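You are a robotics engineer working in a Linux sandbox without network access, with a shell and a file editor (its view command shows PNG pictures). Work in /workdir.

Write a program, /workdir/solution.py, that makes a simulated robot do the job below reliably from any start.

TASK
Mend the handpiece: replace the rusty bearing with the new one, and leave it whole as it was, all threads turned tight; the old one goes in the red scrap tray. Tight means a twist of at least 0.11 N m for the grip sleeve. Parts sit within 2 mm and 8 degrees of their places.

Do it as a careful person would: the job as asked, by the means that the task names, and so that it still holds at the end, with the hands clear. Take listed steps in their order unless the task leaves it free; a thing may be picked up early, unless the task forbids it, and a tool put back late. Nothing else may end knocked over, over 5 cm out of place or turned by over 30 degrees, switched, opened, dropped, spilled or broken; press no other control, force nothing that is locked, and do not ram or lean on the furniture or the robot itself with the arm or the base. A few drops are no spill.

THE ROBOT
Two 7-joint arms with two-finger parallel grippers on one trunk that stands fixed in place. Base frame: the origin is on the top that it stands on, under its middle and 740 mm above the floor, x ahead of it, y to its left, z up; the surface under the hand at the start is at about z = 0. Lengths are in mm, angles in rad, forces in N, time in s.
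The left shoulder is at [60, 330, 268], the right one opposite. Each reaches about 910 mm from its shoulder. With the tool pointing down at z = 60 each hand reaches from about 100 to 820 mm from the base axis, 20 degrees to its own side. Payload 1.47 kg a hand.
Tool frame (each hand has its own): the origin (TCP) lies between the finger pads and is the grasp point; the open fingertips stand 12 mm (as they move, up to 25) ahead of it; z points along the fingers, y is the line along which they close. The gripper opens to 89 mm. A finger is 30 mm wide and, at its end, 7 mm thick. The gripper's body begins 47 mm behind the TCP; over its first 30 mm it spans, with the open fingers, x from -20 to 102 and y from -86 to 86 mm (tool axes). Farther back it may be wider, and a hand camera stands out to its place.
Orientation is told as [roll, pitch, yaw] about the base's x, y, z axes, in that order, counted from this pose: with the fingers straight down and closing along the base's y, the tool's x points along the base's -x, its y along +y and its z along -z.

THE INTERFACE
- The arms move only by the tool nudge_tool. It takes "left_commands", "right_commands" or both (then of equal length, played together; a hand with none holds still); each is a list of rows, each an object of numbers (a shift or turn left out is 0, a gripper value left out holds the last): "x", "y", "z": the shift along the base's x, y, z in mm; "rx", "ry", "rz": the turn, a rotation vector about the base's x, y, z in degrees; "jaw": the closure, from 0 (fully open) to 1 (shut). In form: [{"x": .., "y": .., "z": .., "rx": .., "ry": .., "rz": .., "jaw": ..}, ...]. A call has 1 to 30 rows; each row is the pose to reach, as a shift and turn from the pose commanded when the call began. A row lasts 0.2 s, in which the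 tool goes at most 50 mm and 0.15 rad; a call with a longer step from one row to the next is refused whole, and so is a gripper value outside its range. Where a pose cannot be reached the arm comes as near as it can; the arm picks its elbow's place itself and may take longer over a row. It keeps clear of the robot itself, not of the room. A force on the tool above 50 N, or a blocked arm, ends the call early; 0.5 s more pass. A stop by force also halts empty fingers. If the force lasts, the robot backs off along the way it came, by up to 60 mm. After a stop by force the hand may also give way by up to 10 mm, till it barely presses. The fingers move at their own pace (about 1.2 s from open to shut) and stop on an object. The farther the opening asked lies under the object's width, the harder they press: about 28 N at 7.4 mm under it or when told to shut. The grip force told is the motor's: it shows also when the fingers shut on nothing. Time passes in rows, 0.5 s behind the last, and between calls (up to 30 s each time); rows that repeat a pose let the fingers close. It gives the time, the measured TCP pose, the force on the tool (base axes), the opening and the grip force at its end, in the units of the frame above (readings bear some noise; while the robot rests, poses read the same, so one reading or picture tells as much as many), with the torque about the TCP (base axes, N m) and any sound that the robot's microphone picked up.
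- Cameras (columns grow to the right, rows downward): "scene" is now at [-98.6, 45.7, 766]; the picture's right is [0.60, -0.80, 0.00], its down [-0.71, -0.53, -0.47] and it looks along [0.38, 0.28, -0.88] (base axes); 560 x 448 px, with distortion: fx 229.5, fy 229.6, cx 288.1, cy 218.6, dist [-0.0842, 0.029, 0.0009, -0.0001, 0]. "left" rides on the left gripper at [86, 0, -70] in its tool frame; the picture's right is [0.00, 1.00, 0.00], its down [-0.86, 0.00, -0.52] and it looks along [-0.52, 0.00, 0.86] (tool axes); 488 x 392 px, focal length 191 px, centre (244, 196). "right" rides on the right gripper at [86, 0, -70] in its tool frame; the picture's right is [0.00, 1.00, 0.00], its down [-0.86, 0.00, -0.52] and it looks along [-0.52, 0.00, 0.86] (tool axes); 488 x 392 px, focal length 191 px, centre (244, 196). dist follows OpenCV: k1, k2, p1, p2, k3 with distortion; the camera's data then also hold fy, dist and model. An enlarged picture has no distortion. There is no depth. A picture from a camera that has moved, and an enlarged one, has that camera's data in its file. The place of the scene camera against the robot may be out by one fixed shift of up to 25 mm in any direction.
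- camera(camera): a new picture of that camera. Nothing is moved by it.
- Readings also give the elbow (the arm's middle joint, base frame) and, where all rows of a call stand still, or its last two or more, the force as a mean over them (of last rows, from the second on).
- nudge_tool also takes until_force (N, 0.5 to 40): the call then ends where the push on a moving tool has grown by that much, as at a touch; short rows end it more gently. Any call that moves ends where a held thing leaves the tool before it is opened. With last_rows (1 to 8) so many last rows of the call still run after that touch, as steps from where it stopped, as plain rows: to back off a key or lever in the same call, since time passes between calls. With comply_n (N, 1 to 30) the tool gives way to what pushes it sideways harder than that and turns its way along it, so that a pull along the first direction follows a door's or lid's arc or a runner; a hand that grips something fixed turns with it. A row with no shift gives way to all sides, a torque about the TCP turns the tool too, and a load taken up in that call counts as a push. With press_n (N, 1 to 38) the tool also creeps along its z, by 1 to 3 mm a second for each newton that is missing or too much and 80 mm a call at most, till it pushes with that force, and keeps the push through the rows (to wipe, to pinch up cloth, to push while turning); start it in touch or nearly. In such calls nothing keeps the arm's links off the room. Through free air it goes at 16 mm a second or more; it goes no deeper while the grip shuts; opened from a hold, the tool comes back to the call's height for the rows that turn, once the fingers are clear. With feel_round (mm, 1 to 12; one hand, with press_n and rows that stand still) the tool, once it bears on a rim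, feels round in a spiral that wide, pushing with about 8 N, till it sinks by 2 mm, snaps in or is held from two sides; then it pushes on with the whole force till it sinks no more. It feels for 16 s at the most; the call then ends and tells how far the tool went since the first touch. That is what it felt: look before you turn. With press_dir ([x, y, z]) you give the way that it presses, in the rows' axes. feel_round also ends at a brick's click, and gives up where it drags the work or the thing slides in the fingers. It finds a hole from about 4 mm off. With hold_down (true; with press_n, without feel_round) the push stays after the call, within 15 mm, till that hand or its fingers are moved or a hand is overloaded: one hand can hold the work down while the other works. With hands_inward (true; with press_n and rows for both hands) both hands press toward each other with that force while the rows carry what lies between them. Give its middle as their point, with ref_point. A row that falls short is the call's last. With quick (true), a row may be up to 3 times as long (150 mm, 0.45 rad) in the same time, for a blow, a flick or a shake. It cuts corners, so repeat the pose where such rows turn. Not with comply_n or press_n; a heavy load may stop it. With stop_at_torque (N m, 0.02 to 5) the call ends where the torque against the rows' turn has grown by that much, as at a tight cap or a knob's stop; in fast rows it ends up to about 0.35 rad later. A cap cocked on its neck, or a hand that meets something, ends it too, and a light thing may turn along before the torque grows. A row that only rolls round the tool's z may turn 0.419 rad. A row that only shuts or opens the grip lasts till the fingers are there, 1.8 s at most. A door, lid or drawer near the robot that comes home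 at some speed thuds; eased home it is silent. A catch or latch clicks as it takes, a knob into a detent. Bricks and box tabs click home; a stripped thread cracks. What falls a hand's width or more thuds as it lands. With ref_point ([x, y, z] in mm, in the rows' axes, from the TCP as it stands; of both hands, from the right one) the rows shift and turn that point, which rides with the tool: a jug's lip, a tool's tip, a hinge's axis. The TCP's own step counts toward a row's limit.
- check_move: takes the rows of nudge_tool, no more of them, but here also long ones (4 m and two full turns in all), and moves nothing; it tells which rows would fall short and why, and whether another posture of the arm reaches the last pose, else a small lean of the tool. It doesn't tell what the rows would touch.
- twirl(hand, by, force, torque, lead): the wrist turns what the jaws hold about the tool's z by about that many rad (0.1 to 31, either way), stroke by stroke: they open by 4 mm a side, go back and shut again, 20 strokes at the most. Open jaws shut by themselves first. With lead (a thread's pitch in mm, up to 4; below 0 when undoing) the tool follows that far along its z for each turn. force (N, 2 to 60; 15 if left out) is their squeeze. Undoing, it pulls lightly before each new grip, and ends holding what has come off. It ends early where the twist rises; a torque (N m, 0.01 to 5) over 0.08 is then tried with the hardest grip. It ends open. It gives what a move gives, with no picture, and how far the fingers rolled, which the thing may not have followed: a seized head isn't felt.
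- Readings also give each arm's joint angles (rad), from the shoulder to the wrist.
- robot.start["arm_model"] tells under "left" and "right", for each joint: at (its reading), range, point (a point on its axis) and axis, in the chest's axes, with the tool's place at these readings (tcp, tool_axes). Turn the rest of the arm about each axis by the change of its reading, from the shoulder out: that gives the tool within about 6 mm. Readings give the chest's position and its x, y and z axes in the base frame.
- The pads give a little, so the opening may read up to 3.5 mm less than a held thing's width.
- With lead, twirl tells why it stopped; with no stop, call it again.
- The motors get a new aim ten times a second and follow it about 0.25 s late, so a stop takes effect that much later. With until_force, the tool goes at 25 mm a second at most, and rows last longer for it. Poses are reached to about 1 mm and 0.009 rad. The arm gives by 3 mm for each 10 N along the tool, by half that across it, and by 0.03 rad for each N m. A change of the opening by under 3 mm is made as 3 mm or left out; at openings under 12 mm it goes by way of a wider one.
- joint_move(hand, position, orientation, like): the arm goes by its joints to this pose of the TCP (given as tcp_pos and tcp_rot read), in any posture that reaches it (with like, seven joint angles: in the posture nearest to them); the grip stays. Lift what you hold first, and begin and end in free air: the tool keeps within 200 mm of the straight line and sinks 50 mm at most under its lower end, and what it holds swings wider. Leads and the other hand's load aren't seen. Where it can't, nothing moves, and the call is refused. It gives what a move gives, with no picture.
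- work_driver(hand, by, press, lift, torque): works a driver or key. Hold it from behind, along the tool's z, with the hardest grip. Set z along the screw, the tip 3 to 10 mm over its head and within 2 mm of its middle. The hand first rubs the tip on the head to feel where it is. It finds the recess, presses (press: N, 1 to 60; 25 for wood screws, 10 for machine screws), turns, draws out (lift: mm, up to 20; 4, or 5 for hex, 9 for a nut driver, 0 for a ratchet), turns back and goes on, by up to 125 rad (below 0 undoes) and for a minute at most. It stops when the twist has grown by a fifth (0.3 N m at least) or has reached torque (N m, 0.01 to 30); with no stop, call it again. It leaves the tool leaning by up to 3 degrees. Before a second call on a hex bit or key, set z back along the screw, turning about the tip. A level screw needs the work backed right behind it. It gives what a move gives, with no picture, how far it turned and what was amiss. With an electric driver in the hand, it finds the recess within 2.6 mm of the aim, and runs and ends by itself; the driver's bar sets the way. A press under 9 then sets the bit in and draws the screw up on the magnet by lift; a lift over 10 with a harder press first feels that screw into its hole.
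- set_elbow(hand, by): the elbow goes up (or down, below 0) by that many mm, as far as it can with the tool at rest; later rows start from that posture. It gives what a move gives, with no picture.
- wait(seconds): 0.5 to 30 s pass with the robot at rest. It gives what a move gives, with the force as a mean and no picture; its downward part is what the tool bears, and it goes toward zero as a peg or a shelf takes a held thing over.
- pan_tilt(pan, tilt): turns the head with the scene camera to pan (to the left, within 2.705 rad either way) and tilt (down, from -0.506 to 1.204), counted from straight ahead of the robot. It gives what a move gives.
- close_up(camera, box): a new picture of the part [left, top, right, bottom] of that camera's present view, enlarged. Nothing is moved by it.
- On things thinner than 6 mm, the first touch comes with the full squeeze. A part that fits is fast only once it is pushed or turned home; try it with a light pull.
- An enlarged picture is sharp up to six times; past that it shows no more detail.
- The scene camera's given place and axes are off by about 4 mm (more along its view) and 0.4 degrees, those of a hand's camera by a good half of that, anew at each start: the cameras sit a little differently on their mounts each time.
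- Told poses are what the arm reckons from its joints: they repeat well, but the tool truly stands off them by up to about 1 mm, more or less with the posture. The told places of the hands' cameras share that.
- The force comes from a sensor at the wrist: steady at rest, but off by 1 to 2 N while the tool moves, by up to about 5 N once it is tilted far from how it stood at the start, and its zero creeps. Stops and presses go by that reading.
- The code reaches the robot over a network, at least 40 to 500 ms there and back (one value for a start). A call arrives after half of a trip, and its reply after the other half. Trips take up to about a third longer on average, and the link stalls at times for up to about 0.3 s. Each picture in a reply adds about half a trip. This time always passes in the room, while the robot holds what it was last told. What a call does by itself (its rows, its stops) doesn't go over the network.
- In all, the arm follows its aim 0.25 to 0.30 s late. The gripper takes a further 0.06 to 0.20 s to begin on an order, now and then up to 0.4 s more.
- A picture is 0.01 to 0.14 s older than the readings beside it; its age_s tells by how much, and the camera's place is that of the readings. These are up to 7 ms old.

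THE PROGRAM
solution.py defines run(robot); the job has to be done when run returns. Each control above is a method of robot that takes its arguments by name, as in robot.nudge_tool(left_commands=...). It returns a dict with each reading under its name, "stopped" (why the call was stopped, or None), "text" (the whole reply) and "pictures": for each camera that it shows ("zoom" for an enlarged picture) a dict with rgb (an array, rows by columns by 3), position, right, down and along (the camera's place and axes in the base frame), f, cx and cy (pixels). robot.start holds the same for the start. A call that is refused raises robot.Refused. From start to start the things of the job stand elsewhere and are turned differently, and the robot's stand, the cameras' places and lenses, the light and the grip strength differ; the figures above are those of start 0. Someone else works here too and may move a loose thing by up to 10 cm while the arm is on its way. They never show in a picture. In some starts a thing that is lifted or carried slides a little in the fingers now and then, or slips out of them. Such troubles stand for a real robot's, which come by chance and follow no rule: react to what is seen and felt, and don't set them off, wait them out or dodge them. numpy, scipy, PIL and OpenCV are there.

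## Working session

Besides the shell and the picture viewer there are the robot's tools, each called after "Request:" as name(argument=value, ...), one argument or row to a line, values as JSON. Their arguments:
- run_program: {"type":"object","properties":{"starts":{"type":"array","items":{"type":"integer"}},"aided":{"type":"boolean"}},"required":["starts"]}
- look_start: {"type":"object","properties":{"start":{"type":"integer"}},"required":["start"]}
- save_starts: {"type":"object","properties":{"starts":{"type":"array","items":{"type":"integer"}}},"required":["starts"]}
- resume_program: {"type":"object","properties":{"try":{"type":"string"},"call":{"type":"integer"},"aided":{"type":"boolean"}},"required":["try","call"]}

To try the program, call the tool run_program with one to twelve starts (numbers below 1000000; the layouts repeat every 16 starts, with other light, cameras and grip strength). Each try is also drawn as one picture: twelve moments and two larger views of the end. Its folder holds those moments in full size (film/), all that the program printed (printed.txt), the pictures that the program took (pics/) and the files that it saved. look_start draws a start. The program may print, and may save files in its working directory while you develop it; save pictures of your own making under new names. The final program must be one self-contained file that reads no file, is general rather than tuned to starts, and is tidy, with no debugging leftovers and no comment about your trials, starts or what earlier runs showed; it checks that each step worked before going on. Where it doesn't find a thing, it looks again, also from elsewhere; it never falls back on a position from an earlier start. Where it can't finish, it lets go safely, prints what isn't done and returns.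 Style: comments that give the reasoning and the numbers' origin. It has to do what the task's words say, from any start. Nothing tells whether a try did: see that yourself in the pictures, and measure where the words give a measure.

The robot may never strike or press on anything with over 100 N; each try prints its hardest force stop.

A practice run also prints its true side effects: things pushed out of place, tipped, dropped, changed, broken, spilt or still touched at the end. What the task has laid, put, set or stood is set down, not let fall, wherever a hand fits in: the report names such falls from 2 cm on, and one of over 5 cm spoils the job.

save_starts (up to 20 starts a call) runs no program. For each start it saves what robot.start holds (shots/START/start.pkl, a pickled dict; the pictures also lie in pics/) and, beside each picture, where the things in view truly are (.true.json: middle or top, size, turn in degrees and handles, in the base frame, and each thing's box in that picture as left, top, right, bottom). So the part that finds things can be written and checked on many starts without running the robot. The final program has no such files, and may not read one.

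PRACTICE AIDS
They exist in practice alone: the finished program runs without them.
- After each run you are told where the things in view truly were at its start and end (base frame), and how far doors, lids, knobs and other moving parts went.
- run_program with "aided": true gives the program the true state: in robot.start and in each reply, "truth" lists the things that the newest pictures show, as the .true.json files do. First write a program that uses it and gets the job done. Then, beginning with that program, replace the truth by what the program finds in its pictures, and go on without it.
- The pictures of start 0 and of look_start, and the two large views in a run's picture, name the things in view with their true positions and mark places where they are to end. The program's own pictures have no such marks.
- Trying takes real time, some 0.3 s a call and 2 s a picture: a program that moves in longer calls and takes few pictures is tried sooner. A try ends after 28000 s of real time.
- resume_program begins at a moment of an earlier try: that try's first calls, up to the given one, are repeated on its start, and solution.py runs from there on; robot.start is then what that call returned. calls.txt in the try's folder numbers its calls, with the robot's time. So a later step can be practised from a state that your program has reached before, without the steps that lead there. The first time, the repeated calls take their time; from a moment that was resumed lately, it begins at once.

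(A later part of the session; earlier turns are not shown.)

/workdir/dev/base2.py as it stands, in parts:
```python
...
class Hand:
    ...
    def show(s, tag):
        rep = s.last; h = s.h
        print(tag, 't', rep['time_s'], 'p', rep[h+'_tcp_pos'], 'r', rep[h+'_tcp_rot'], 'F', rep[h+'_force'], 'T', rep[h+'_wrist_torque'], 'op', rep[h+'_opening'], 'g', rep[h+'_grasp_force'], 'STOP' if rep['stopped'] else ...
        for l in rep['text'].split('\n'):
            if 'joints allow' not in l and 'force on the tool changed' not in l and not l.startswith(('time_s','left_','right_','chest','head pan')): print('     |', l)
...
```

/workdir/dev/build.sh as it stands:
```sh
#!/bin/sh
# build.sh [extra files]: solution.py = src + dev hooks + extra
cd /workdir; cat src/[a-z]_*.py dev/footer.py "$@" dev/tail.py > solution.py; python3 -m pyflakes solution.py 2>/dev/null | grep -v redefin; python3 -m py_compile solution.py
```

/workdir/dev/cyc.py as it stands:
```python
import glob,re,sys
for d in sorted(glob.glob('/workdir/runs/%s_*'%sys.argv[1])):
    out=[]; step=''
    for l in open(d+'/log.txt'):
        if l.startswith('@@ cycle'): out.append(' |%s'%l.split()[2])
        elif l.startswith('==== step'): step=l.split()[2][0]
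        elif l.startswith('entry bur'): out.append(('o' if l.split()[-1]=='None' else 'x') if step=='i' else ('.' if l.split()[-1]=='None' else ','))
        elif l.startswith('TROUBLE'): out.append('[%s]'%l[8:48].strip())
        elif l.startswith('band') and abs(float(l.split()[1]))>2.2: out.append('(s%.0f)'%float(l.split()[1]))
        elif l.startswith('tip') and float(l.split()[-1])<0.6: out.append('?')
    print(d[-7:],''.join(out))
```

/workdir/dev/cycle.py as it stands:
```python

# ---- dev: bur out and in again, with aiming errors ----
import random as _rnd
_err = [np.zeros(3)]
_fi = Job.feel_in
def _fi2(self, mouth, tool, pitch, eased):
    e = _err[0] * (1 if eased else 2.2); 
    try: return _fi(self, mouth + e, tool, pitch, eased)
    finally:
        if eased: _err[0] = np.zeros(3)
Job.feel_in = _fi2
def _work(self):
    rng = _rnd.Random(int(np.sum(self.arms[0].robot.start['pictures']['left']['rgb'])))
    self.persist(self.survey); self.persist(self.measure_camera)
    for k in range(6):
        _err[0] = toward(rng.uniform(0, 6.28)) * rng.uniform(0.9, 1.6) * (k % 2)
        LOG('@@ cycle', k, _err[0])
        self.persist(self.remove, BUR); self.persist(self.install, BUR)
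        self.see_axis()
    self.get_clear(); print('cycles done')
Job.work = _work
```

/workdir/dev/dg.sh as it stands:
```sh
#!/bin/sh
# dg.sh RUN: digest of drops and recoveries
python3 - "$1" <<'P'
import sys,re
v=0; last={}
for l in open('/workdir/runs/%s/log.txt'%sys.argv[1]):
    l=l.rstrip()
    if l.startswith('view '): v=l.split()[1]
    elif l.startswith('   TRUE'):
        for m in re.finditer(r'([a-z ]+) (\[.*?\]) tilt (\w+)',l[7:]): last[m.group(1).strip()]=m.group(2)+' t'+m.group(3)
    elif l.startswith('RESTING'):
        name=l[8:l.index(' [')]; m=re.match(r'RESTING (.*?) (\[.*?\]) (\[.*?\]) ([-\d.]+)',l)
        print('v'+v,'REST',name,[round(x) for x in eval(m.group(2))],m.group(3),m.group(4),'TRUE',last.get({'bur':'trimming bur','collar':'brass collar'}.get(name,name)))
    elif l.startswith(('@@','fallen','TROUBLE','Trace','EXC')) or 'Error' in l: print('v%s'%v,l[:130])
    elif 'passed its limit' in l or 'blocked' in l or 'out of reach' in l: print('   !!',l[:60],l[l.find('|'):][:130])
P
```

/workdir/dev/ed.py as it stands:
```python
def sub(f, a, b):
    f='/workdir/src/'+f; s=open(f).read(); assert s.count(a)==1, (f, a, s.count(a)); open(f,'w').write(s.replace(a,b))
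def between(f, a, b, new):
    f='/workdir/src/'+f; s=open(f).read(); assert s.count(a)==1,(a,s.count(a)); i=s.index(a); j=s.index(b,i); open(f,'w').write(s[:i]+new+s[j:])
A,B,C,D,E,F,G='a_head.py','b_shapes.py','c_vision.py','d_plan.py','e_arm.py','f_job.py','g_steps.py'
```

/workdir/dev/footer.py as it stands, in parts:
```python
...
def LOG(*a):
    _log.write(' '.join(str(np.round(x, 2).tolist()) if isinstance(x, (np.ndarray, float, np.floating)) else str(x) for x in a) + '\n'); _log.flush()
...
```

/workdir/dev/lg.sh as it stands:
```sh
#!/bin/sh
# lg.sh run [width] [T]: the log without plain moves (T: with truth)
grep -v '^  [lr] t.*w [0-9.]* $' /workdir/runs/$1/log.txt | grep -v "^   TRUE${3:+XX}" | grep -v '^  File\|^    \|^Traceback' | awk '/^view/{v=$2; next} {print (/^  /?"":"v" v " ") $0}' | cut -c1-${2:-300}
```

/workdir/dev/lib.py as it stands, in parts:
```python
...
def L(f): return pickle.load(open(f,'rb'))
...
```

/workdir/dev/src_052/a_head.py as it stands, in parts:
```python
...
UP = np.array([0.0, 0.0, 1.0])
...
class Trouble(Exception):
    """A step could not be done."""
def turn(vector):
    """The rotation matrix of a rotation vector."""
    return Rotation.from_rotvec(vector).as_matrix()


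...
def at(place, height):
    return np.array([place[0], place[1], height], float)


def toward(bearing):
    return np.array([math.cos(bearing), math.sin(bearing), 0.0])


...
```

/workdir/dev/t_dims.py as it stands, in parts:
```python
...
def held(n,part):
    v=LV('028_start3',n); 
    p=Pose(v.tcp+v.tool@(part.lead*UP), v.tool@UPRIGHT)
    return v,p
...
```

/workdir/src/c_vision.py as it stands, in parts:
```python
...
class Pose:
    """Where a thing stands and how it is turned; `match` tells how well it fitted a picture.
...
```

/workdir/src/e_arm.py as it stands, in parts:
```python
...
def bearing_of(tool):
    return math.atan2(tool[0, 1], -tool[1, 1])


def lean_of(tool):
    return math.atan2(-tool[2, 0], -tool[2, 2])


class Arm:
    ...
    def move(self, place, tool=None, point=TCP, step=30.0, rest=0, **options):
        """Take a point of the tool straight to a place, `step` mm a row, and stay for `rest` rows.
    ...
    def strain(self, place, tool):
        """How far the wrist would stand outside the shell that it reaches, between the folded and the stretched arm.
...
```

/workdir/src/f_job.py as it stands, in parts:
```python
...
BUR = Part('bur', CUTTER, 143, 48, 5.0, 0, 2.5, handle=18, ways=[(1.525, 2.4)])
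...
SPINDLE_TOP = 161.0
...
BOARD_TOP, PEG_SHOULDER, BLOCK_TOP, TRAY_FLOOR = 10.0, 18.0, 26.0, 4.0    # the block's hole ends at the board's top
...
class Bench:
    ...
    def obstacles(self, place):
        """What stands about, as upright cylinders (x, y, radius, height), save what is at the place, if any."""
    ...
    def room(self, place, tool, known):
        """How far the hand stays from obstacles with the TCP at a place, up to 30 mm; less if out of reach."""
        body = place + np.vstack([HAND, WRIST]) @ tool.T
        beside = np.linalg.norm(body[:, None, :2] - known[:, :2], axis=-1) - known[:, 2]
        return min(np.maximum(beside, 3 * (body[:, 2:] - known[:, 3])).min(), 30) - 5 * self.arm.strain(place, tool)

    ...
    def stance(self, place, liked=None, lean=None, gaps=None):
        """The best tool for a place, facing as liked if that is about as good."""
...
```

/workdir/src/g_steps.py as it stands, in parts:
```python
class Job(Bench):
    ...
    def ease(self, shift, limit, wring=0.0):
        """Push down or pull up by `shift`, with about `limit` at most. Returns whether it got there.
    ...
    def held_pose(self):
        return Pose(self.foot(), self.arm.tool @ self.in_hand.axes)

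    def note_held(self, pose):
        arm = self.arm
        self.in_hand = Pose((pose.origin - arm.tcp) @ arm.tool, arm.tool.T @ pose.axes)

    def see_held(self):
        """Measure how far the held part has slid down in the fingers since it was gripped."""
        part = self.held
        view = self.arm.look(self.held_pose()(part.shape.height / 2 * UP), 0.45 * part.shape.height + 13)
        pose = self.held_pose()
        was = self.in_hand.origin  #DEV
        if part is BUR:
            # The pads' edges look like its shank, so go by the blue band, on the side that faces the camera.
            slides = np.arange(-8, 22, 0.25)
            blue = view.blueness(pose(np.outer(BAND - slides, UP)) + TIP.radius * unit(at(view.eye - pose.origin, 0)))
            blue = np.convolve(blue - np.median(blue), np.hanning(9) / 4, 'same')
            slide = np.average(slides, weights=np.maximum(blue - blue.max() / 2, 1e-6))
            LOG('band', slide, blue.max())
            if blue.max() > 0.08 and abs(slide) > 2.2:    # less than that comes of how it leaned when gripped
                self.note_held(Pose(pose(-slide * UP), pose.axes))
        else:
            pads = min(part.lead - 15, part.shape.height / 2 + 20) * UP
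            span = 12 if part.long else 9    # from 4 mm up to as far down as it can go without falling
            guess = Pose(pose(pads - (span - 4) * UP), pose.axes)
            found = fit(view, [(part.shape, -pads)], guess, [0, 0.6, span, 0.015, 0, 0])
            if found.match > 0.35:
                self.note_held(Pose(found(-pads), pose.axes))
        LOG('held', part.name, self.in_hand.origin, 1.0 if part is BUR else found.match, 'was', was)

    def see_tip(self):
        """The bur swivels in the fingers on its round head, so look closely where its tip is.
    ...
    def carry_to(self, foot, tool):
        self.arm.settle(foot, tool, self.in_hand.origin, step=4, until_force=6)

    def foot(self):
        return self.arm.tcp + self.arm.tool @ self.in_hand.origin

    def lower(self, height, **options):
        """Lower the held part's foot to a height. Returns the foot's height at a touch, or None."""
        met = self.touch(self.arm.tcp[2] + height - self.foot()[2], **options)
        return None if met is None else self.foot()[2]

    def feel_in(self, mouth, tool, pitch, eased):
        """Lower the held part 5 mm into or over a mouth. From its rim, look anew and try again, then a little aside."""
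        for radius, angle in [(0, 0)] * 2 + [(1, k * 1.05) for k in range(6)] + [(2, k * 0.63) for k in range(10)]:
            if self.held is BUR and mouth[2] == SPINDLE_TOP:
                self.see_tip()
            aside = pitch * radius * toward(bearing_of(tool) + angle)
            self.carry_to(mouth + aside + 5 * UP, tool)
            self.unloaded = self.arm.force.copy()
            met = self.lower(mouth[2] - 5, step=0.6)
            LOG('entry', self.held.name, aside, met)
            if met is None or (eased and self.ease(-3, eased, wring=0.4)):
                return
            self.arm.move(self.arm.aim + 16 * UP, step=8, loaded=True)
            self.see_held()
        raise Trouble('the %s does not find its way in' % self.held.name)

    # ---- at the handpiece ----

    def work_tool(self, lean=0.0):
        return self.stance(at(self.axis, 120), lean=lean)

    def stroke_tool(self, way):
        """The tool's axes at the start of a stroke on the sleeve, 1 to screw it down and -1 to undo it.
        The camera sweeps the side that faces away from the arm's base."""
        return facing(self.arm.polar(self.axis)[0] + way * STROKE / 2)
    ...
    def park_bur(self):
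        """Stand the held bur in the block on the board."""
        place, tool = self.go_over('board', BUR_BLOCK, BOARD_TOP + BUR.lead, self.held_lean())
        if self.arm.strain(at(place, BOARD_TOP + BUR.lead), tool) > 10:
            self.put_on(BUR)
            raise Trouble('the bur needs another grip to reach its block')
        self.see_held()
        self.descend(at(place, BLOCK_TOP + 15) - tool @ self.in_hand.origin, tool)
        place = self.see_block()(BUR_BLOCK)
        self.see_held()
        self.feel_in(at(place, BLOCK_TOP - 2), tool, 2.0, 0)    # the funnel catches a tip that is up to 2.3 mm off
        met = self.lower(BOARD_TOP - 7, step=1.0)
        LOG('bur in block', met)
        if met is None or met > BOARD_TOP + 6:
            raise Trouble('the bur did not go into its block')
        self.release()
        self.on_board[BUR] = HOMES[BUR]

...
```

View /workdir/pics/m.png

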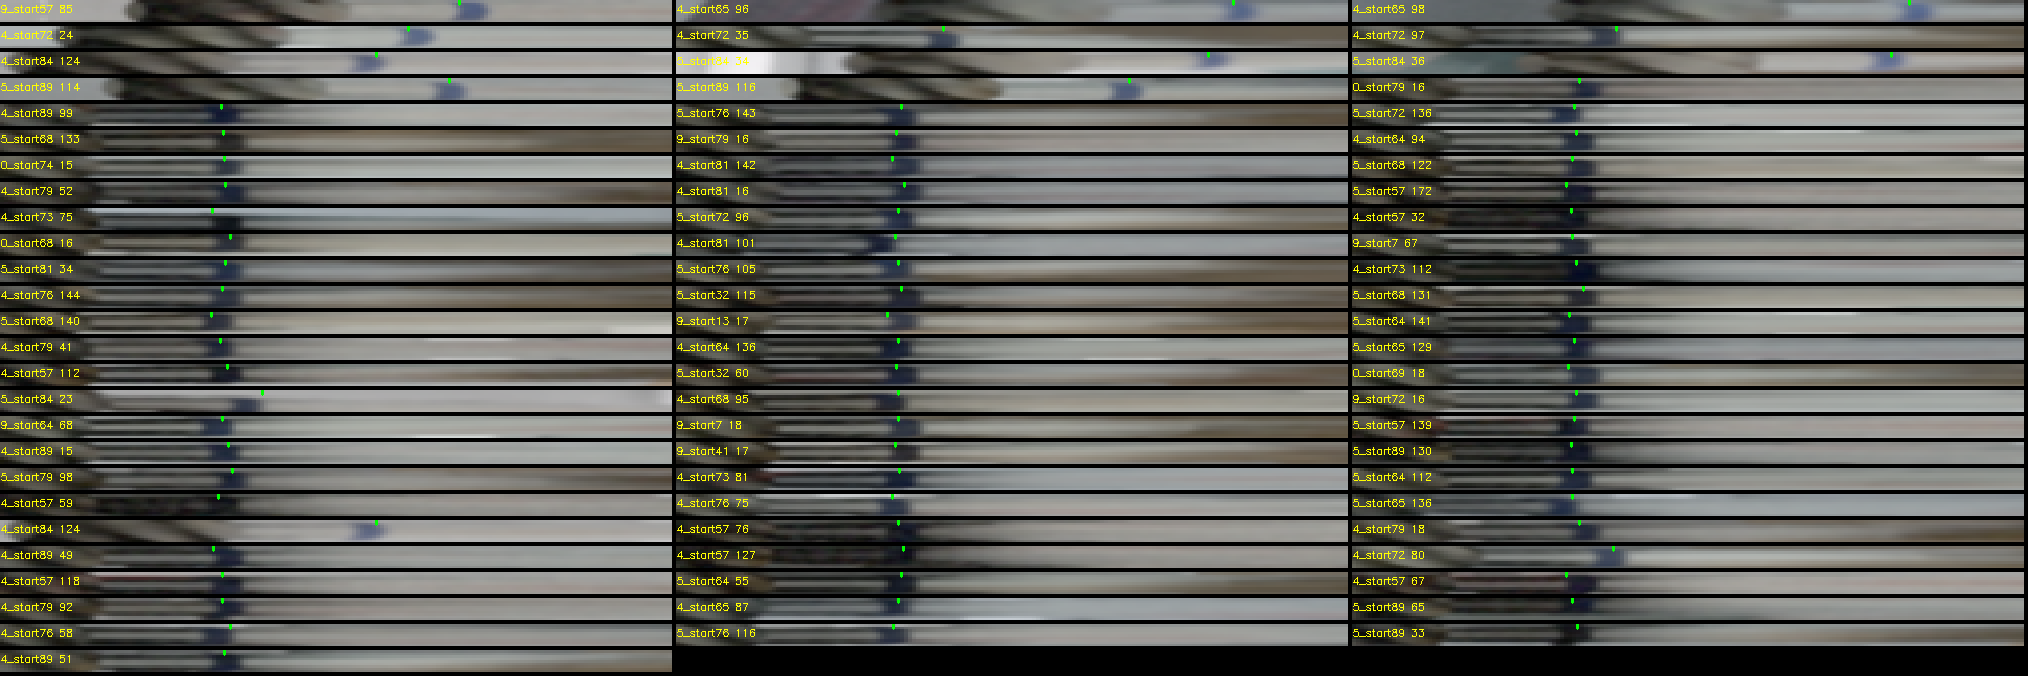

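```bash
cd /workdir; cat > /tmp/b3.py <<'E'
import sys; sys.path.insert(0,'/workdir/dev')
from lib import *
out=L('/tmp/band2.pkl'); h=np.arange(-14,28,0.25)
for lo in (-8,-3):
  sel=(h>=lo)&(h<22); R=[]
  for run,v,s,st in out:
    c=np.log(st[4][sel]); blue=2*(c[:,2]-c[:,0]); sl=h[sel]
    blue=np.convolve(blue-np.median(blue),np.hanning(9)/4,'same')
    slide=np.average(sl,weights=np.maximum(blue-blue.max()/2,1e-6))
    R.append((s,slide,blue.max()))
    if abs(s)>2.2 or abs(slide-s)>1.8: print(lo,run,v,'true %.1f got %.1f peak %.2f'%R[-1])
E
./py /tmp/b3.py
```

```text
-8 049_start57 85 true 14.7 got 15.4 peak 0.85
-8 054_start57 61 true 0.2 got -5.9 peak 0.10
-8 054_start57 129 true -0.2 got -2.9 peak 0.19
-8 054_start65 96 true 20.8 got 21.1 peak 0.75
-8 054_start65 98 true 20.8 got 21.1 peak 0.73
-8 054_start72 24 true 11.5 got 12.0 peak 0.66
-8 054_start72 35 true 2.7 got 2.6 peak 0.57
-8 054_start72 80 true 2.3 got 2.0 peak 0.53
-8 054_start72 97 true 2.6 got 1.7 peak 0.45
-8 054_start72 114 true 2.3 got 1.3 peak 0.54
-8 054_start84 124 true 9.5 got 9.0 peak 0.62
-8 054_start89 93 true 0.3 got -3.2 peak 0.08
-8 055_start57 33 true -0.8 got -4.7 peak 0.10
-8 055_start57 39 true -0.6 got -5.5 peak 0.13
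-8 055_start57 45 true 0.0 got -5.7 peak 0.10
-8 055_start57 51 true -0.6 got -5.5 peak 0.17
-8 055_start84 23 true 2.4 got 1.2 peak 0.47
-8 055_start84 34 true 19.3 got 19.4 peak 0.55
-8 055_start84 36 true 19.7 got 16.8 peak 0.70
-8 055_start89 114 true 14.1 got 14.1 peak 0.71
-8 055_start89 116 true 14.3 got 14.1 peak 0.71
-3 049_start57 85 true 14.7 got 15.4 peak 0.85
-3 054_start57 61 true 0.2 got 2.1 peak 0.06
-3 054_start65 96 true 20.8 got 21.1 peak 0.75
-3 054_start65 98 true 20.8 got 21.1 peak 0.81
-3 054_start72 24 true 11.5 got 12.0 peak 0.66
-3 054_start72 35 true 2.7 got 2.6 peak 0.57
-3 054_start72 80 true 2.3 got 2.0 peak 0.53
-3 054_start72 97 true 2.6 got 1.7 peak 0.45
-3 054_start72 114 true 2.3 got 1.3 peak 0.55
-3 054_start84 124 true 9.5 got 9.0 peak 0.61
-3 055_start57 45 true 0.0 got 2.3 peak 0.08
-3 055_start84 23 true 2.4 got 1.2 peak 0.47
-3 055_start84 34 true 19.3 got 19.4 peak 0.61
-3 055_start84 36 true 19.7 got 19.4 peak 0.76
-3 055_start89 114 true 14.1 got 14.1 peak 0.69
-3 055_start89 116 true 14.3 got 14.1 peak 0.70
```

```bash
cd /workdir; sed -i 's/slide=np.average(sl,weights=np.maximum(blue-blue.max()\/2,1e-6))/slide=sl[blue.argmax()]/; s/for lo in (-8,-3)/for lo in (-8,)/' /tmp/b3.py; echo "R=np.array(R); g=R[R[:,2]>0.3]; print(len(g),np.percentile(g[:,1]-g[:,0],[0,5,25,50,75,95,100]), np.percentile(g[abs(g[:,0])<1.5,1],[0,5,50,95,100]))" >> /tmp/b3.py; ./py /tmp/b3.py
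cat > /tmp/e.py <<'E'
from ed import *
sub(G, '''            slide = np.average(slides, weights=np.maximum(blue - blue.max() / 2, 1e-6))
''', '''            slide = slides[blue.argmax()]
''')
sub(G, '''            if blue.max() > 0.08 and abs(slide) > 2.2:    # less than that comes of how it leaned when gripped
''', '''            # Deep between the pads the band may be too dark to show. Up to 2 mm come of how the bur leaned.
            if blue.max() > 0.3 and abs(slide) > 2.2:
''')
between(G, "    def feel_in(self", "    # ---- at the handpiece", '''    def feel_in(self, mouth, tool, pitch, eased):
        """Lower the held part 5 mm into or over a mouth. From its rim, look anew and try again, then a little aside."""
        for radius, angle in [(0, 0)] * 2 + [(1, k * 1.05) for k in range(6)] + [(2, k * 0.63) for k in range(10)]:
            if self.held is BUR and mouth[2] == SPINDLE_TOP:
                self.see_tip()
                tool = turn(np.cross(tool @ self.in_hand.axes[:, 2], UP)) @ tool    # pushed aslant, it would swivel on
            aside = pitch * radius * toward(bearing_of(tool) + angle)
            self.carry_to(mouth + aside + 5 * UP, tool)
            self.unloaded = self.arm.force.copy()
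            met = self.lower(mouth[2] - 5, step=0.6)
            LOG('entry', self.held.name, aside, met)
            if met is None or (eased and self.ease(-3, eased, wring=0.4)):
                return
            if self.held is BUR:    # it creeps up in the fingers with each push, and the rim tells how far
                self.note_held(Pose(at(self.foot(), mouth[2]), self.held_pose().axes))
            self.arm.move(self.arm.aim + 16 * UP, step=8, loaded=True)
            self.see_held()
        raise Trouble('the %s does not find its way in' % self.held.name)

''')
sub(G, "self.feel_in(at(place, BLOCK_TOP - 2), tool, 2.0, 0)    # the funnel catches a tip that is up to 2.3 mm off", "self.feel_in(at(place, BLOCK_TOP), tool, 2.0, 0)    # the funnel catches a tip that is up to 1.6 mm off")
E
./py /tmp/e.py
```

```text
-8 049_start57 85 true 14.7 got 15.5 peak 0.85
-8 054_start57 61 true 0.2 got -7.0 peak 0.10
-8 054_start65 96 true 20.8 got 21.2 peak 0.75
-8 054_start65 98 true 20.8 got 21.2 peak 0.73
-8 054_start72 24 true 11.5 got 12.0 peak 0.66
-8 054_start72 35 true 2.7 got 2.5 peak 0.57
-8 054_start72 80 true 2.3 got 2.0 peak 0.53
-8 054_start72 97 true 2.6 got 1.8 peak 0.45
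-8 054_start72 114 true 2.3 got 1.2 peak 0.54
-8 054_start84 124 true 9.5 got 9.0 peak 0.62
-8 054_start89 93 true 0.3 got -5.0 peak 0.08
-8 055_start57 33 true -0.8 got -5.0 peak 0.10
-8 055_start57 39 true -0.6 got -7.2 peak 0.13
-8 055_start57 45 true 0.0 got -6.2 peak 0.10
-8 055_start57 51 true -0.6 got -7.0 peak 0.17
-8 055_start84 23 true 2.4 got 1.2 peak 0.47
-8 055_start84 34 true 19.3 got 19.5 peak 0.55
-8 055_start84 36 true 19.7 got 19.5 peak 0.70
-8 055_start89 114 true 14.1 got 14.0 peak 0.71
-8 055_start89 116 true 14.3 got 14.0 peak 0.71
439 [-1.28860119 -0.60034995 -0.15274065  0.15        0.48427993  0.9940675
  1.74978355] [-1.5  -0.75  0.    0.75  1.75]
```

```bash
cd /workdir; dev/lg.sh 055_start73 170 T| awk '/@@ cycle 1/{f=1} f' | grep -v 'held bur\|^v[0-9]* band' | tail -75
```

```text
   TRUE trimming bur [168, 169, 187] tilt 2
v58 ease 0.39 207.6:0.6(0) 207.7:2.9(1) 207.7:5.3(1) 207.3:7.1(1)
   TRUE trimming bur [167, 169, 187] tilt 1
   TRUE trimming bur [166, 170, 202] tilt 1
v60 tip [-0.29, 0.42, -0.0] 1.0
   TRUE trimming bur [167, 169, 193] tilt 1
   TRUE trimming bur [167, 169, 194] tilt 1
   TRUE trimming bur [168, 168, 187] tilt 1
v60 entry bur [-0.43, -0.9, 0.0] 159.17
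   TRUE trimming bur [168, 169, 187] tilt 1
   TRUE trimming bur [167, 167, 187] tilt 3
   TRUE trimming bur [169, 168, 187] tilt 1
v60 ease 0.39 207.2:0.4(0) 207.3:3.2(1) 207.2:5.2(1) 206.9:6.8(0)
   TRUE trimming bur [168, 168, 187] tilt 2
   TRUE trimming bur [167, 169, 202] tilt 1
v62 tip [-0.63, 0.26, 0.0] 1.0
   TRUE trimming bur [168, 168, 194] tilt 1
   TRUE trimming bur [169, 167, 194] tilt 1
   TRUE trimming bur [169, 167, 187] tilt 1
v62 entry bur [1.11, -1.66, 0.0] 159.01
   TRUE trimming bur [170, 168, 186] tilt 1
   TRUE trimming bur [168, 166, 185] tilt 1
   TRUE trimming bur [171, 167, 184] tilt 1
v62 ease 0.39 207.0:0.5(0) 206.3:0.9(1) 205.3:1.0(2) 203.4:0.1(0)
   TRUE trimming bur [170, 166, 183] tilt 1
   TRUE trimming bur [170, 167, 176] tilt 1
   TRUE trimming bur [171, 167, 174] tilt 1
   TRUE trimming bur [169, 165, 174] tilt 1
   TRUE trimming bur [172, 167, 172] tilt 2
   TRUE trimming bur [170, 165, 171] tilt 2
v62 ease 0.29 196.0:0.7(1) 194.4:0.6(1) 193.6:-0.2(1) 192.4:0.0(0) 191.3:0.0(0)
   TRUE trimming bur [170, 166, 171] tilt 2
   TRUE trimming bur [170, 166, 170] tilt 2
   TRUE trimming bur [171, 165, 169] tilt 2
   TRUE trimming bur [171, 166, 168] tilt 3
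   TRUE trimming bur [171, 166, 167] tilt 3
   TRUE trimming bur [171, 166, 166] tilt 3
v62 ease 0.0 191.3:0.1(0) 190.2:0.3(0) 189.5:0.4(1) 187.9:0.3(1) 186.4:0.2(1) 185.4:0.0(1)
v62 down bur 137.38
v62 TROUBLE the bur has gone beside the spindle
   TRUE trimming bur [171, 166, 218] tilt 4
v63 ==== step install bur 4
v63 stance [90.98, 182.13, 58.0] 0.0 0.16 -0.0 -275.12 -55.02
   TRUE trimming bur [91, 184, 217] tilt 8
   TRUE trimming bur [91, 184, 218] tilt 8
v64 board again [70.98, 178.13, 0.0] 0.88
v65 board fits [0.13, 0.16, 0.74, 0.2]
v66 TROUBLE there is no room for the hand at [ 92. 177.  89.]
v67 ==== step install bur 3
v67 stance [91.69, 181.48, 58.0] 0.0 0.16 -0.0 -260.83 -52.17
   TRUE trimming bur [91, 183, 219] tilt 8
v68 board again [71.69, 179.48, 0.0] 0.88
v69 board fits [0.14, 0.15, 0.75, 0.18]
v70 TROUBLE there is no room for the hand at [ 92. 177.  89.]
v71 ==== step install bur 2
v71 stance [91.43, 181.66, 58.0] 0.0 0.16 -0.0 -264.73 -52.95
   TRUE trimming bur [90, 182, 219] tilt 8
v72 board again [71.43, 179.66, 0.0] 0.88
v73 board fits [0.15, 0.16, 0.75, 0.2]
v74 TROUBLE there is no room for the hand at [ 92. 178.  89.]
v75 ==== step install bur 1
v75 stance [91.63, 181.77, 58.0] 0.0 0.16 -0.0 -267.21 -53.44
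   TRUE trimming bur [91, 183, 217] tilt 8
   TRUE trimming bur [91, 183, 218] tilt 8
v76 board again [69.63, 179.77, 0.0] 0.88
v77 board fits [0.13, 0.16, 0.74, 0.19]
v78 TROUBLE there is no room for the hand at [ 92. 177.  89.]
v79 ==== step install bur 0
v79 stance [91.27, 181.63, 58.0] 0.0 0.16 -0.0 -263.99 -52.8
   TRUE trimming bur [91, 183, 219] tilt 8
v80 board again [71.27, 179.63, 0.0] 0.88
v81 board fits [0.14, 0.16, 0.77, 0.19]
v82 TROUBLE there is no room for the hand at [ 92. 178.  89.]
v83 <run_path>.Trouble: there is no room for the hand at [ 92. 178.  89.]
v83 
```

```bash
cd /workdir; cat > /tmp/e.py <<'E'
from ed import *
sub(G, '''        if self.arm.strain(at(place, BOARD_TOP + BUR.lead), tool) > 10:
''', '''        goal = at(place, BOARD_TOP + BUR.lead)
        if self.room(goal, tool, self.obstacles(goal)) < -8 and lean_of(self.stance(goal)) > lean_of(tool) + 0.02:
''')
E
./py /tmp/e.py; sed -i 's/e = _err\[0\] \* (1 if eased else 2.2); /e = _err[0] * (1 if eased else 1.6); /' dev/cycle.py; dev/build.sh dev/cycle.py
```

```text
(no output)
```

Request:
run_program(
  starts=[32,57,64,65,68,72,73,76,79,81,84,89],
  aided=true,
)

```text
start 32: the program ran to its end; ended at 840 s after 543 calls; force stops 0; side effects: none; picture: runs/056_start32/film.png
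truly, at the start (base frame, mm): new bearing middle [158.0, 237.0, 21.0], turned -82.0 degrees; trimming bur middle [265.0, 172.0, 169.0], turned -90.0 degrees; grip sleeve middle [265.0, 172.0, 118.0], turned -90.0 degrees; dust cap middle [265.0, 172.0, 156.0], turned -90.0 degrees; scrap top [225.0, 88.0, 4.0], turned -18.0 degrees
truly, at the end (base frame, mm): new bearing middle [159.0, 235.0, 21.0], turned -83.0 degrees; trimming bur middle [265.0, 172.0, 169.0], turned -106.0 degrees; grip sleeve middle [265.0, 172.0, 118.0], turned -90.0 degrees; dust cap middle [265.0, 172.0, 156.0], turned -90.0 degrees; scrap top [225.0, 88.0, 4.0], turned -18.0 degrees; red scrap tray middle [225.0, 88.0, 10.0], turned -18.0 degrees; parts board middle [177.0, 216.0, 13.0], turned -83.0 degrees; handpiece leaflet middle [584.0, 172.0, 133.0], turned -90.0 degrees
cycles done

start 57: the program ran to its end; ended at 976 s after 622 calls; force stops 0; side effects: none; picture: runs/056_start57/film.png
truly, at the start (base frame, mm): trimming bur middle [165.0, 172.0, 169.0], turned -90.0 degrees; grip sleeve middle [165.0, 172.0, 118.0], turned -90.0 degrees; dust cap middle [165.0, 172.0, 156.0], turned -90.0 degrees; scrap top [223.0, 96.0, 4.0], turned -143.0 degrees; handpiece leaflet middle [507.0, 167.0, 133.0], turned -90.0 degrees
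truly, at the end (base frame, mm): trimming bur middle [165.0, 172.0, 169.0], turned -35.0 degrees; grip sleeve middle [165.0, 172.0, 118.0], turned -90.0 degrees; dust cap middle [165.0, 172.0, 156.0], turned -90.0 degrees; scrap top [223.0, 96.0, 4.0], turned -143.0 degrees; red scrap tray middle [223.0, 96.0, 10.0], turned -143.0 degrees; parts board middle [72.0, 179.0, 13.0], turned -85.0 degrees; guide pin middle [314.0, -554.0, 61.0], turned -90.0 degrees; plaster mould middle [155.0, -651.0, 14.0], turned -90.0 degrees; gold flask bottom middle [155.0, -773.0, 17.0], turned -90.0 degrees; yellow lower cast middle [149.0, -57.0, 17.0], turned -90.0 degrees
cycles done

start 64: the program ran to its end; ended at 819 s after 599 calls; force stops 0; side effects: none; picture: runs/056_start64/film.png
truly, at the start (base frame, mm): new bearing middle [158.0, 237.0, 21.0], turned -82.0 degrees; trimming bur middle [265.0, 172.0, 169.0], turned -90.0 degrees; grip sleeve middle [265.0, 172.0, 118.0], turned -90.0 degrees; dust cap middle [265.0, 172.0, 156.0], turned -90.0 degrees; scrap top [225.0, 88.0, 4.0], turned -18.0 degrees; red scrap tray middle [225.0, 88.0, 10.0], turned -18.0 degrees; yellow lower cast middle [249.0, -57.0, 17.0], turned -90.0 degrees; handpiece leaflet middle [584.0, 172.0, 133.0], turned -90.0 degrees; upper articulator frame middle [403.0, -100.0, 10.0], turned -90.0 degrees; black mounting plate middle [250.0, -152.0, 7.0], turned -90.0 degrees; parts board middle [177.0, 218.0, 13.0], turned -82.0 degrees
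truly, at the end (base frame, mm): new bearing middle [161.0, 235.0, 21.0], turned -83.0 degrees; trimming bur middle [265.0, 172.0, 169.0], turned 28.0 degrees; grip sleeve middle [265.0, 172.0, 118.0], turned -90.0 degrees; dust cap middle [265.0, 172.0, 156.0], turned -90.0 degrees; scrap top [225.0, 88.0, 4.0], turned -18.0 degrees; red scrap tray middle [225.0, 88.0, 10.0], turned -18.0 degrees; parts board middle [180.0, 215.0, 13.0], turned -83.0 degrees; handpiece leaflet middle [584.0, 172.0, 133.0], turned -90.0 degrees
cycles done

start 65: the program ran to its end; ended at 652 s after 491 calls; force stops 0; side effects: none; picture: runs/056_start65/film.png
truly, at the start (base frame, mm): new bearing middle [214.0, 293.0, 21.0], turned -110.0 degrees; trimming bur middle [265.0, 172.0, 169.0], turned -90.0 degrees; grip sleeve middle [265.0, 172.0, 118.0], turned -90.0 degrees; dust cap middle [265.0, 172.0, 156.0], turned -90.0 degrees; scrap top [187.0, 152.0, 4.0], turned -180.0 degrees; parts board middle [221.0, 266.0, 13.0], turned -110.0 degrees; handpiece leaflet middle [586.0, 171.0, 133.0], turned -90.0 degrees; red scrap tray middle [187.0, 152.0, 10.0], turned -180.0 degrees
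truly, at the end (base frame, mm): new bearing middle [216.0, 293.0, 21.0], turned -109.0 degrees; trimming bur middle [265.0, 172.0, 169.0], turned -105.0 degrees; grip sleeve middle [265.0, 172.0, 118.0], turned -90.0 degrees; dust cap middle [265.0, 172.0, 156.0], turned -90.0 degrees; scrap top [187.0, 152.0, 4.0], turned -180.0 degrees; red scrap tray middle [187.0, 152.0, 10.0], turned -180.0 degrees; parts board middle [224.0, 268.0, 13.0], turned -109.0 degrees; handpiece leaflet middle [586.0, 171.0, 133.0], turned -90.0 degrees
cycles done

start 68: the program ran to its end; ended at 730 s after 504 calls; force stops 0; side effects: none; picture: runs/056_start68/film.png
truly, at the start (base frame, mm): new bearing middle [302.0, 488.0, 21.0], turned -104.0 degrees; trimming bur middle [215.0, 422.0, 169.0], turned -90.0 degrees; grip sleeve middle [215.0, 422.0, 118.0], turned -90.0 degrees; dust cap middle [215.0, 422.0, 156.0], turned -90.0 degrees; scrap top [106.0, 592.0, 4.0], turned 3.0 degrees; lower articulator frame middle [250.0, -20.0, 14.0], turned -90.0 degrees; red post middle [364.0, -136.0, 50.0], turned -90.0 degrees; cross bar middle [385.0, -20.0, 4.0], turned -90.0 degrees; upper articulator frame middle [353.0, 150.0, 10.0], turned -90.0 degrees; articulator leaflet middle [579.0, -20.0, 133.0], turned -90.0 degrees; red scrap tray middle [106.0, 592.0, 10.0], turned 3.0 degrees; black mounting plate middle [200.0, 98.0, 7.0], turned -90.0 degrees; pin table middle [316.0, -136.0, 15.0], turned -90.0 degrees; yellow lower cast middle [199.0, 193.0, 17.0], turned -90.0 degrees
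truly, at the end (base frame, mm): trimming bur middle [215.0, 422.0, 169.0], turned -82.0 degrees; grip sleeve middle [215.0, 422.0, 118.0], turned -90.0 degrees; dust cap middle [215.0, 422.0, 156.0], turned -90.0 degrees; scrap top [106.0, 592.0, 4.0], turned 3.0 degrees; parts board middle [311.0, 464.0, 13.0], turned -104.0 degrees; red scrap tray middle [106.0, 592.0, 10.0], turned 3.0 degrees; handpiece leaflet middle [534.0, 422.0, 133.0], turned -90.0 degrees; flask clamp middle [245.0, -685.0, 103.0], turned -90.0 degrees
cycles done

start 72: the program ran to its end; ended at 768 s after 566 calls; force stops 0; side effects: none; picture: runs/056_start72/film.png
truly, at the start (base frame, mm): new bearing middle [211.0, 295.0, 21.0], turned -84.0 degrees; trimming bur middle [265.0, 172.0, 169.0], turned -90.0 degrees; grip sleeve middle [265.0, 172.0, 118.0], turned -90.0 degrees; dust cap middle [265.0, 172.0, 156.0], turned -90.0 degrees; scrap top [302.0, 82.0, 4.0], turned -132.0 degrees; parts board middle [229.0, 275.0, 13.0], turned -84.0 degrees; red scrap tray middle [302.0, 82.0, 10.0], turned -132.0 degrees; yellow lower cast middle [249.0, -57.0, 17.0], turned -90.0 degrees
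truly, at the end (base frame, mm): new bearing middle [211.0, 294.0, 21.0], turned -85.0 degrees; trimming bur middle [265.0, 172.0, 169.0], turned -60.0 degrees; grip sleeve middle [265.0, 172.0, 118.0], turned -90.0 degrees; dust cap middle [265.0, 172.0, 156.0], turned -89.0 degrees; scrap top [302.0, 82.0, 4.0], turned -132.0 degrees; red scrap tray middle [302.0, 82.0, 10.0], turned -132.0 degrees; parts board middle [228.0, 274.0, 13.0], turned -85.0 degrees; handpiece leaflet middle [584.0, 172.0, 133.0], turned -90.0 degrees
cycles done

start 73: the program ran to its end; ended at 942 s after 675 calls; force stops 0; side effects: none; picture: runs/056_start73/film.png
truly, at the start (base frame, mm): trimming bur middle [165.0, 172.0, 169.0], turned -90.0 degrees; grip sleeve middle [165.0, 172.0, 118.0], turned -90.0 degrees; dust cap middle [165.0, 172.0, 156.0], turned -90.0 degrees; scrap top [223.0, 96.0, 4.0], turned -143.0 degrees; handpiece leaflet middle [507.0, 167.0, 133.0], turned -90.0 degrees; upper articulator frame middle [303.0, -100.0, 10.0], turned -90.0 degrees
truly, at the end (base frame, mm): trimming bur middle [165.0, 172.0, 169.0], turned 58.0 degrees; grip sleeve middle [165.0, 172.0, 118.0], turned -90.0 degrees; dust cap middle [165.0, 172.0, 156.0], turned -90.0 degrees; scrap top [223.0, 96.0, 4.0], turned -143.0 degrees; red scrap tray middle [223.0, 96.0, 10.0], turned -143.0 degrees; parts board middle [66.0, 180.0, 13.0], turned -84.0 degrees; guide pin middle [314.0, -554.0, 61.0], turned -90.0 degrees; plaster mould middle [155.0, -651.0, 14.0], turned -90.0 degrees; gold flask bottom middle [155.0, -773.0, 17.0], turned -90.0 degrees; yellow lower cast middle [149.0, -57.0, 17.0], turned -90.0 degrees
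cycles done

start 76: the program ran to its end; ended at 953 s after 622 calls; force stops 0; side effects: none; picture: runs/056_start76/film.png
truly, at the start (base frame, mm): new bearing middle [356.0, 242.0, 21.0], turned -85.0 degrees; trimming bur middle [265.0, 172.0, 169.0], turned -90.0 degrees; grip sleeve middle [265.0, 172.0, 118.0], turned -90.0 degrees; dust cap middle [265.0, 172.0, 156.0], turned -90.0 degrees; scrap top [265.0, 59.0, 4.0], turned -90.0 degrees; handpiece leaflet middle [584.0, 172.0, 133.0], turned -90.0 degrees; upper articulator frame middle [403.0, -100.0, 10.0], turned -90.0 degrees; red scrap tray middle [265.0, 59.0, 10.0], turned -90.0 degrees; yellow lower cast middle [249.0, -57.0, 17.0], turned -90.0 degrees; parts board middle [374.0, 221.0, 13.0], turned -85.0 degrees; black mounting plate middle [250.0, -152.0, 7.0], turned -90.0 degrees
truly, at the end (base frame, mm): new bearing middle [357.0, 242.0, 21.0], turned -85.0 degrees; trimming bur middle [265.0, 172.0, 169.0], turned -105.0 degrees; grip sleeve middle [265.0, 172.0, 118.0], turned -90.0 degrees; dust cap middle [265.0, 172.0, 156.0], turned -90.0 degrees; scrap top [265.0, 59.0, 4.0], turned -90.0 degrees; red scrap tray middle [265.0, 59.0, 10.0], turned -90.0 degrees; parts board middle [374.0, 222.0, 13.0], turned -85.0 degrees; handpiece leaflet middle [584.0, 172.0, 133.0], turned -90.0 degrees
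cycles done

start 79: the program ran to its end; ended at 853 s after 507 calls; force stops 0; side effects: none; picture: runs/056_start79/film.png
truly, at the start (base frame, mm): new bearing middle [191.0, 319.0, 21.0], turned -93.0 degrees; trimming bur middle [265.0, 172.0, 169.0], turned -90.0 degrees; grip sleeve middle [265.0, 172.0, 118.0], turned -90.0 degrees; dust cap middle [265.0, 172.0, 156.0], turned -90.0 degrees; scrap top [351.0, 194.0, 4.0], turned -9.0 degrees
truly, at the end (base frame, mm): trimming bur middle [262.0, 348.0, 2.0], turned -12.0 degrees; grip sleeve middle [265.0, 172.0, 118.0], turned -90.0 degrees; dust cap middle [265.0, 172.0, 156.0], turned -86.0 degrees; scrap top [351.0, 194.0, 4.0], turned -9.0 degrees; parts board middle [206.0, 296.0, 13.0], turned -93.0 degrees; red scrap tray middle [351.0, 194.0, 10.0], turned -9.0 degrees; handpiece leaflet middle [584.0, 172.0, 133.0], turned -90.0 degrees; yellow lower cast middle [249.0, -57.0, 17.0], turned -90.0 degrees
EXC Trouble('the fingers closed to 0.0 mm on the bur')

start 81: the program ran to its end; ended at 863 s after 609 calls; force stops 0; side effects: none; picture: runs/056_start81/film.png
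truly, at the start (base frame, mm): new bearing middle [214.0, 292.0, 21.0], turned -110.0 degrees; grip sleeve middle [265.0, 172.0, 118.0], turned -90.0 degrees; dust cap middle [265.0, 172.0, 156.0], turned -90.0 degrees; scrap top [187.0, 152.0, 4.0], turned -180.0 degrees
truly, at the end (base frame, mm): new bearing middle [214.0, 294.0, 21.0], turned -110.0 degrees; trimming bur middle [265.0, 172.0, 169.0], turned -105.0 degrees; grip sleeve middle [265.0, 172.0, 118.0], turned -90.0 degrees; dust cap middle [265.0, 172.0, 156.0], turned -88.0 degrees; scrap top [187.0, 152.0, 4.0], turned -180.0 degrees; red scrap tray middle [187.0, 152.0, 10.0], turned -180.0 degrees; parts board middle [222.0, 268.0, 13.0], turned -110.0 degrees; handpiece leaflet middle [586.0, 170.0, 133.0], turned -90.0 degrees
cycles done

start 84: the program ran to its end; ended at 1311 s after 821 calls; force stops 0; side effects: none; picture: runs/056_start84/film.png
truly, at the start (base frame, mm): trimming bur middle [215.0, 422.0, 169.0], turned -90.0 degrees; grip sleeve middle [215.0, 422.0, 118.0], turned -90.0 degrees; dust cap middle [215.0, 422.0, 156.0], turned -90.0 degrees; scrap top [106.0, 592.0, 4.0], turned 3.0 degrees
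truly, at the end (base frame, mm): trimming bur middle [215.0, 422.0, 169.0], turned -82.0 degrees; grip sleeve middle [215.0, 422.0, 118.0], turned -90.0 degrees; dust cap middle [215.0, 422.0, 156.0], turned -91.0 degrees; scrap top [106.0, 592.0, 4.0], turned 3.0 degrees; parts board middle [311.0, 463.0, 13.0], turned -104.0 degrees; red scrap tray middle [106.0, 592.0, 10.0], turned 3.0 degrees; handpiece leaflet middle [534.0, 422.0, 133.0], turned -90.0 degrees; flask clamp middle [245.0, -685.0, 103.0], turned -90.0 degrees; yellow lower cast middle [199.0, 193.0, 17.0], turned -90.0 degrees
cycles done

start 89: the program ran to its end; ended at 746 s after 500 calls; force stops 0; side effects: none; picture: runs/056_start89/film.png
truly, at the start (base frame, mm): grip sleeve middle [165.0, 172.0, 118.0], turned -90.0 degrees; scrap top [223.0, 96.0, 4.0], turned -143.0 degrees; handpiece leaflet middle [507.0, 167.0, 133.0], turned -90.0 degrees; upper articulator frame middle [303.0, -100.0, 10.0], turned -90.0 degrees; red scrap tray middle [223.0, 96.0, 10.0], turned -143.0 degrees; articulator leaflet middle [529.0, -270.0, 133.0], turned -90.0 degrees
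truly, at the end (base frame, mm): trimming bur middle [165.0, 172.0, 169.0], turned -127.0 degrees; grip sleeve middle [165.0, 172.0, 118.0], turned -90.0 degrees; dust cap middle [165.0, 172.0, 156.0], turned -90.0 degrees; scrap top [223.0, 96.0, 4.0], turned -143.0 degrees; red scrap tray middle [223.0, 96.0, 10.0], turned -143.0 degrees; parts board middle [69.0, 181.0, 13.0], turned -83.0 degrees; plaster mould middle [155.0, -651.0, 14.0], turned -90.0 degrees; guide pin middle [314.0, -554.0, 61.0], turned -90.0 degrees; gold flask bottom middle [155.0, -773.0, 17.0], turned -90.0 degrees; yellow lower cast middle [149.0, -57.0, 17.0], turned -90.0 degrees
cycles done
```

```bash
cd /workdir; ./py dev/cyc.py 056; dev/dg.sh 056_start79 | head -60
```

```text
start32  |0.?o |1.?xx |2.?o |3,,.x?o |4.o |5,,,,,,.?x?x
start57  |0.o |1,,,,,,.xxxxxx |2.o |3,.xxxxo |4.(s19)xo |5.x
start64  |0.x |1,,,,,.?xx |2.x |3,,,,.xxxo |4.o |5,.?x?x
start65  |0.o |1,,.x |2.o |3.o |4.o |5,,.xo
start68  |0.o |1.xxxx |2.o |3,,,,.x |4.(s20)o |5.x
start72  |0.o |1,,,,.xxxxx |2.o |3,,,.xx |4.o |5.o
start73  |0.o |1,,,,,,,,,,,,,,,.xxxxxxo |2.x |3.x |4.o |5,,,,,.(s14)x
start76  |0.o |1,,,,,.xxxxxo |2.o |3,.xxxxxo |4.o |5,,,.x
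start79  |0.?o |1.?x?x?x?xx?x?x?x?x?x[the bur is not seen on the handpiece][the fingers do not come down beside the][the fingers do not come down beside the]?[the fingers closed to 0.0 mm on the bur]?[the fingers closed to 0.0 mm on the bur]?[the fingers closed to 0.0 mm on the bur]
start81  |0.o |1,,,,,.xxxxxx |2.o |3.xxxxxo |4.o |5.xx
start84  |0.x |1,,,,,.xxxx?x?x?x?xx?x?x?x |2.o |3,,,,,.xxxxxxx |4.o |5(s20),,,.xxxxo
start89  |0.o |1.o |2.xxx?o |3.x |4.x |5,,,.x
v11 @@ cycle 0 [-0.0, 0.0, 0.0]
v27 @@ cycle 1 [-1.42, 0.01, 0.0]
v60 TROUBLE the bur is not seen on the handpiece
v70 REST bur [262, 347, 1] [-0.29, -0.96, 0.04] 0.8100000023841858 TRUE [262, 347, 2] t88
v71 TROUBLE the fingers do not come down beside the bur
v79 REST bur [262, 347, 1] [-0.28, -0.96, 0.04] 0.7599999904632568 TRUE [262, 347, 2] t88
v80 TROUBLE the fingers do not come down beside the bur
v89 REST bur [262, 348, 2] [-0.29, -0.96, 0.04] 0.7900000214576721 TRUE [262, 347, 2] t88
v90 TROUBLE the fingers closed to 0.0 mm on the bur
v99 REST bur [262, 348, 2] [-0.29, -0.96, 0.03] 0.7400000095367432 TRUE [262, 347, 2] t88
v100 TROUBLE the fingers closed to 0.0 mm on the bur
v109 REST bur [262, 348, 1] [-0.29, -0.96, 0.04] 0.7699999809265137 TRUE [262, 348, 2] t88
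v110 TROUBLE the fingers closed to 0.0 mm on the bur
v111 Traceback (most recent call last):
```

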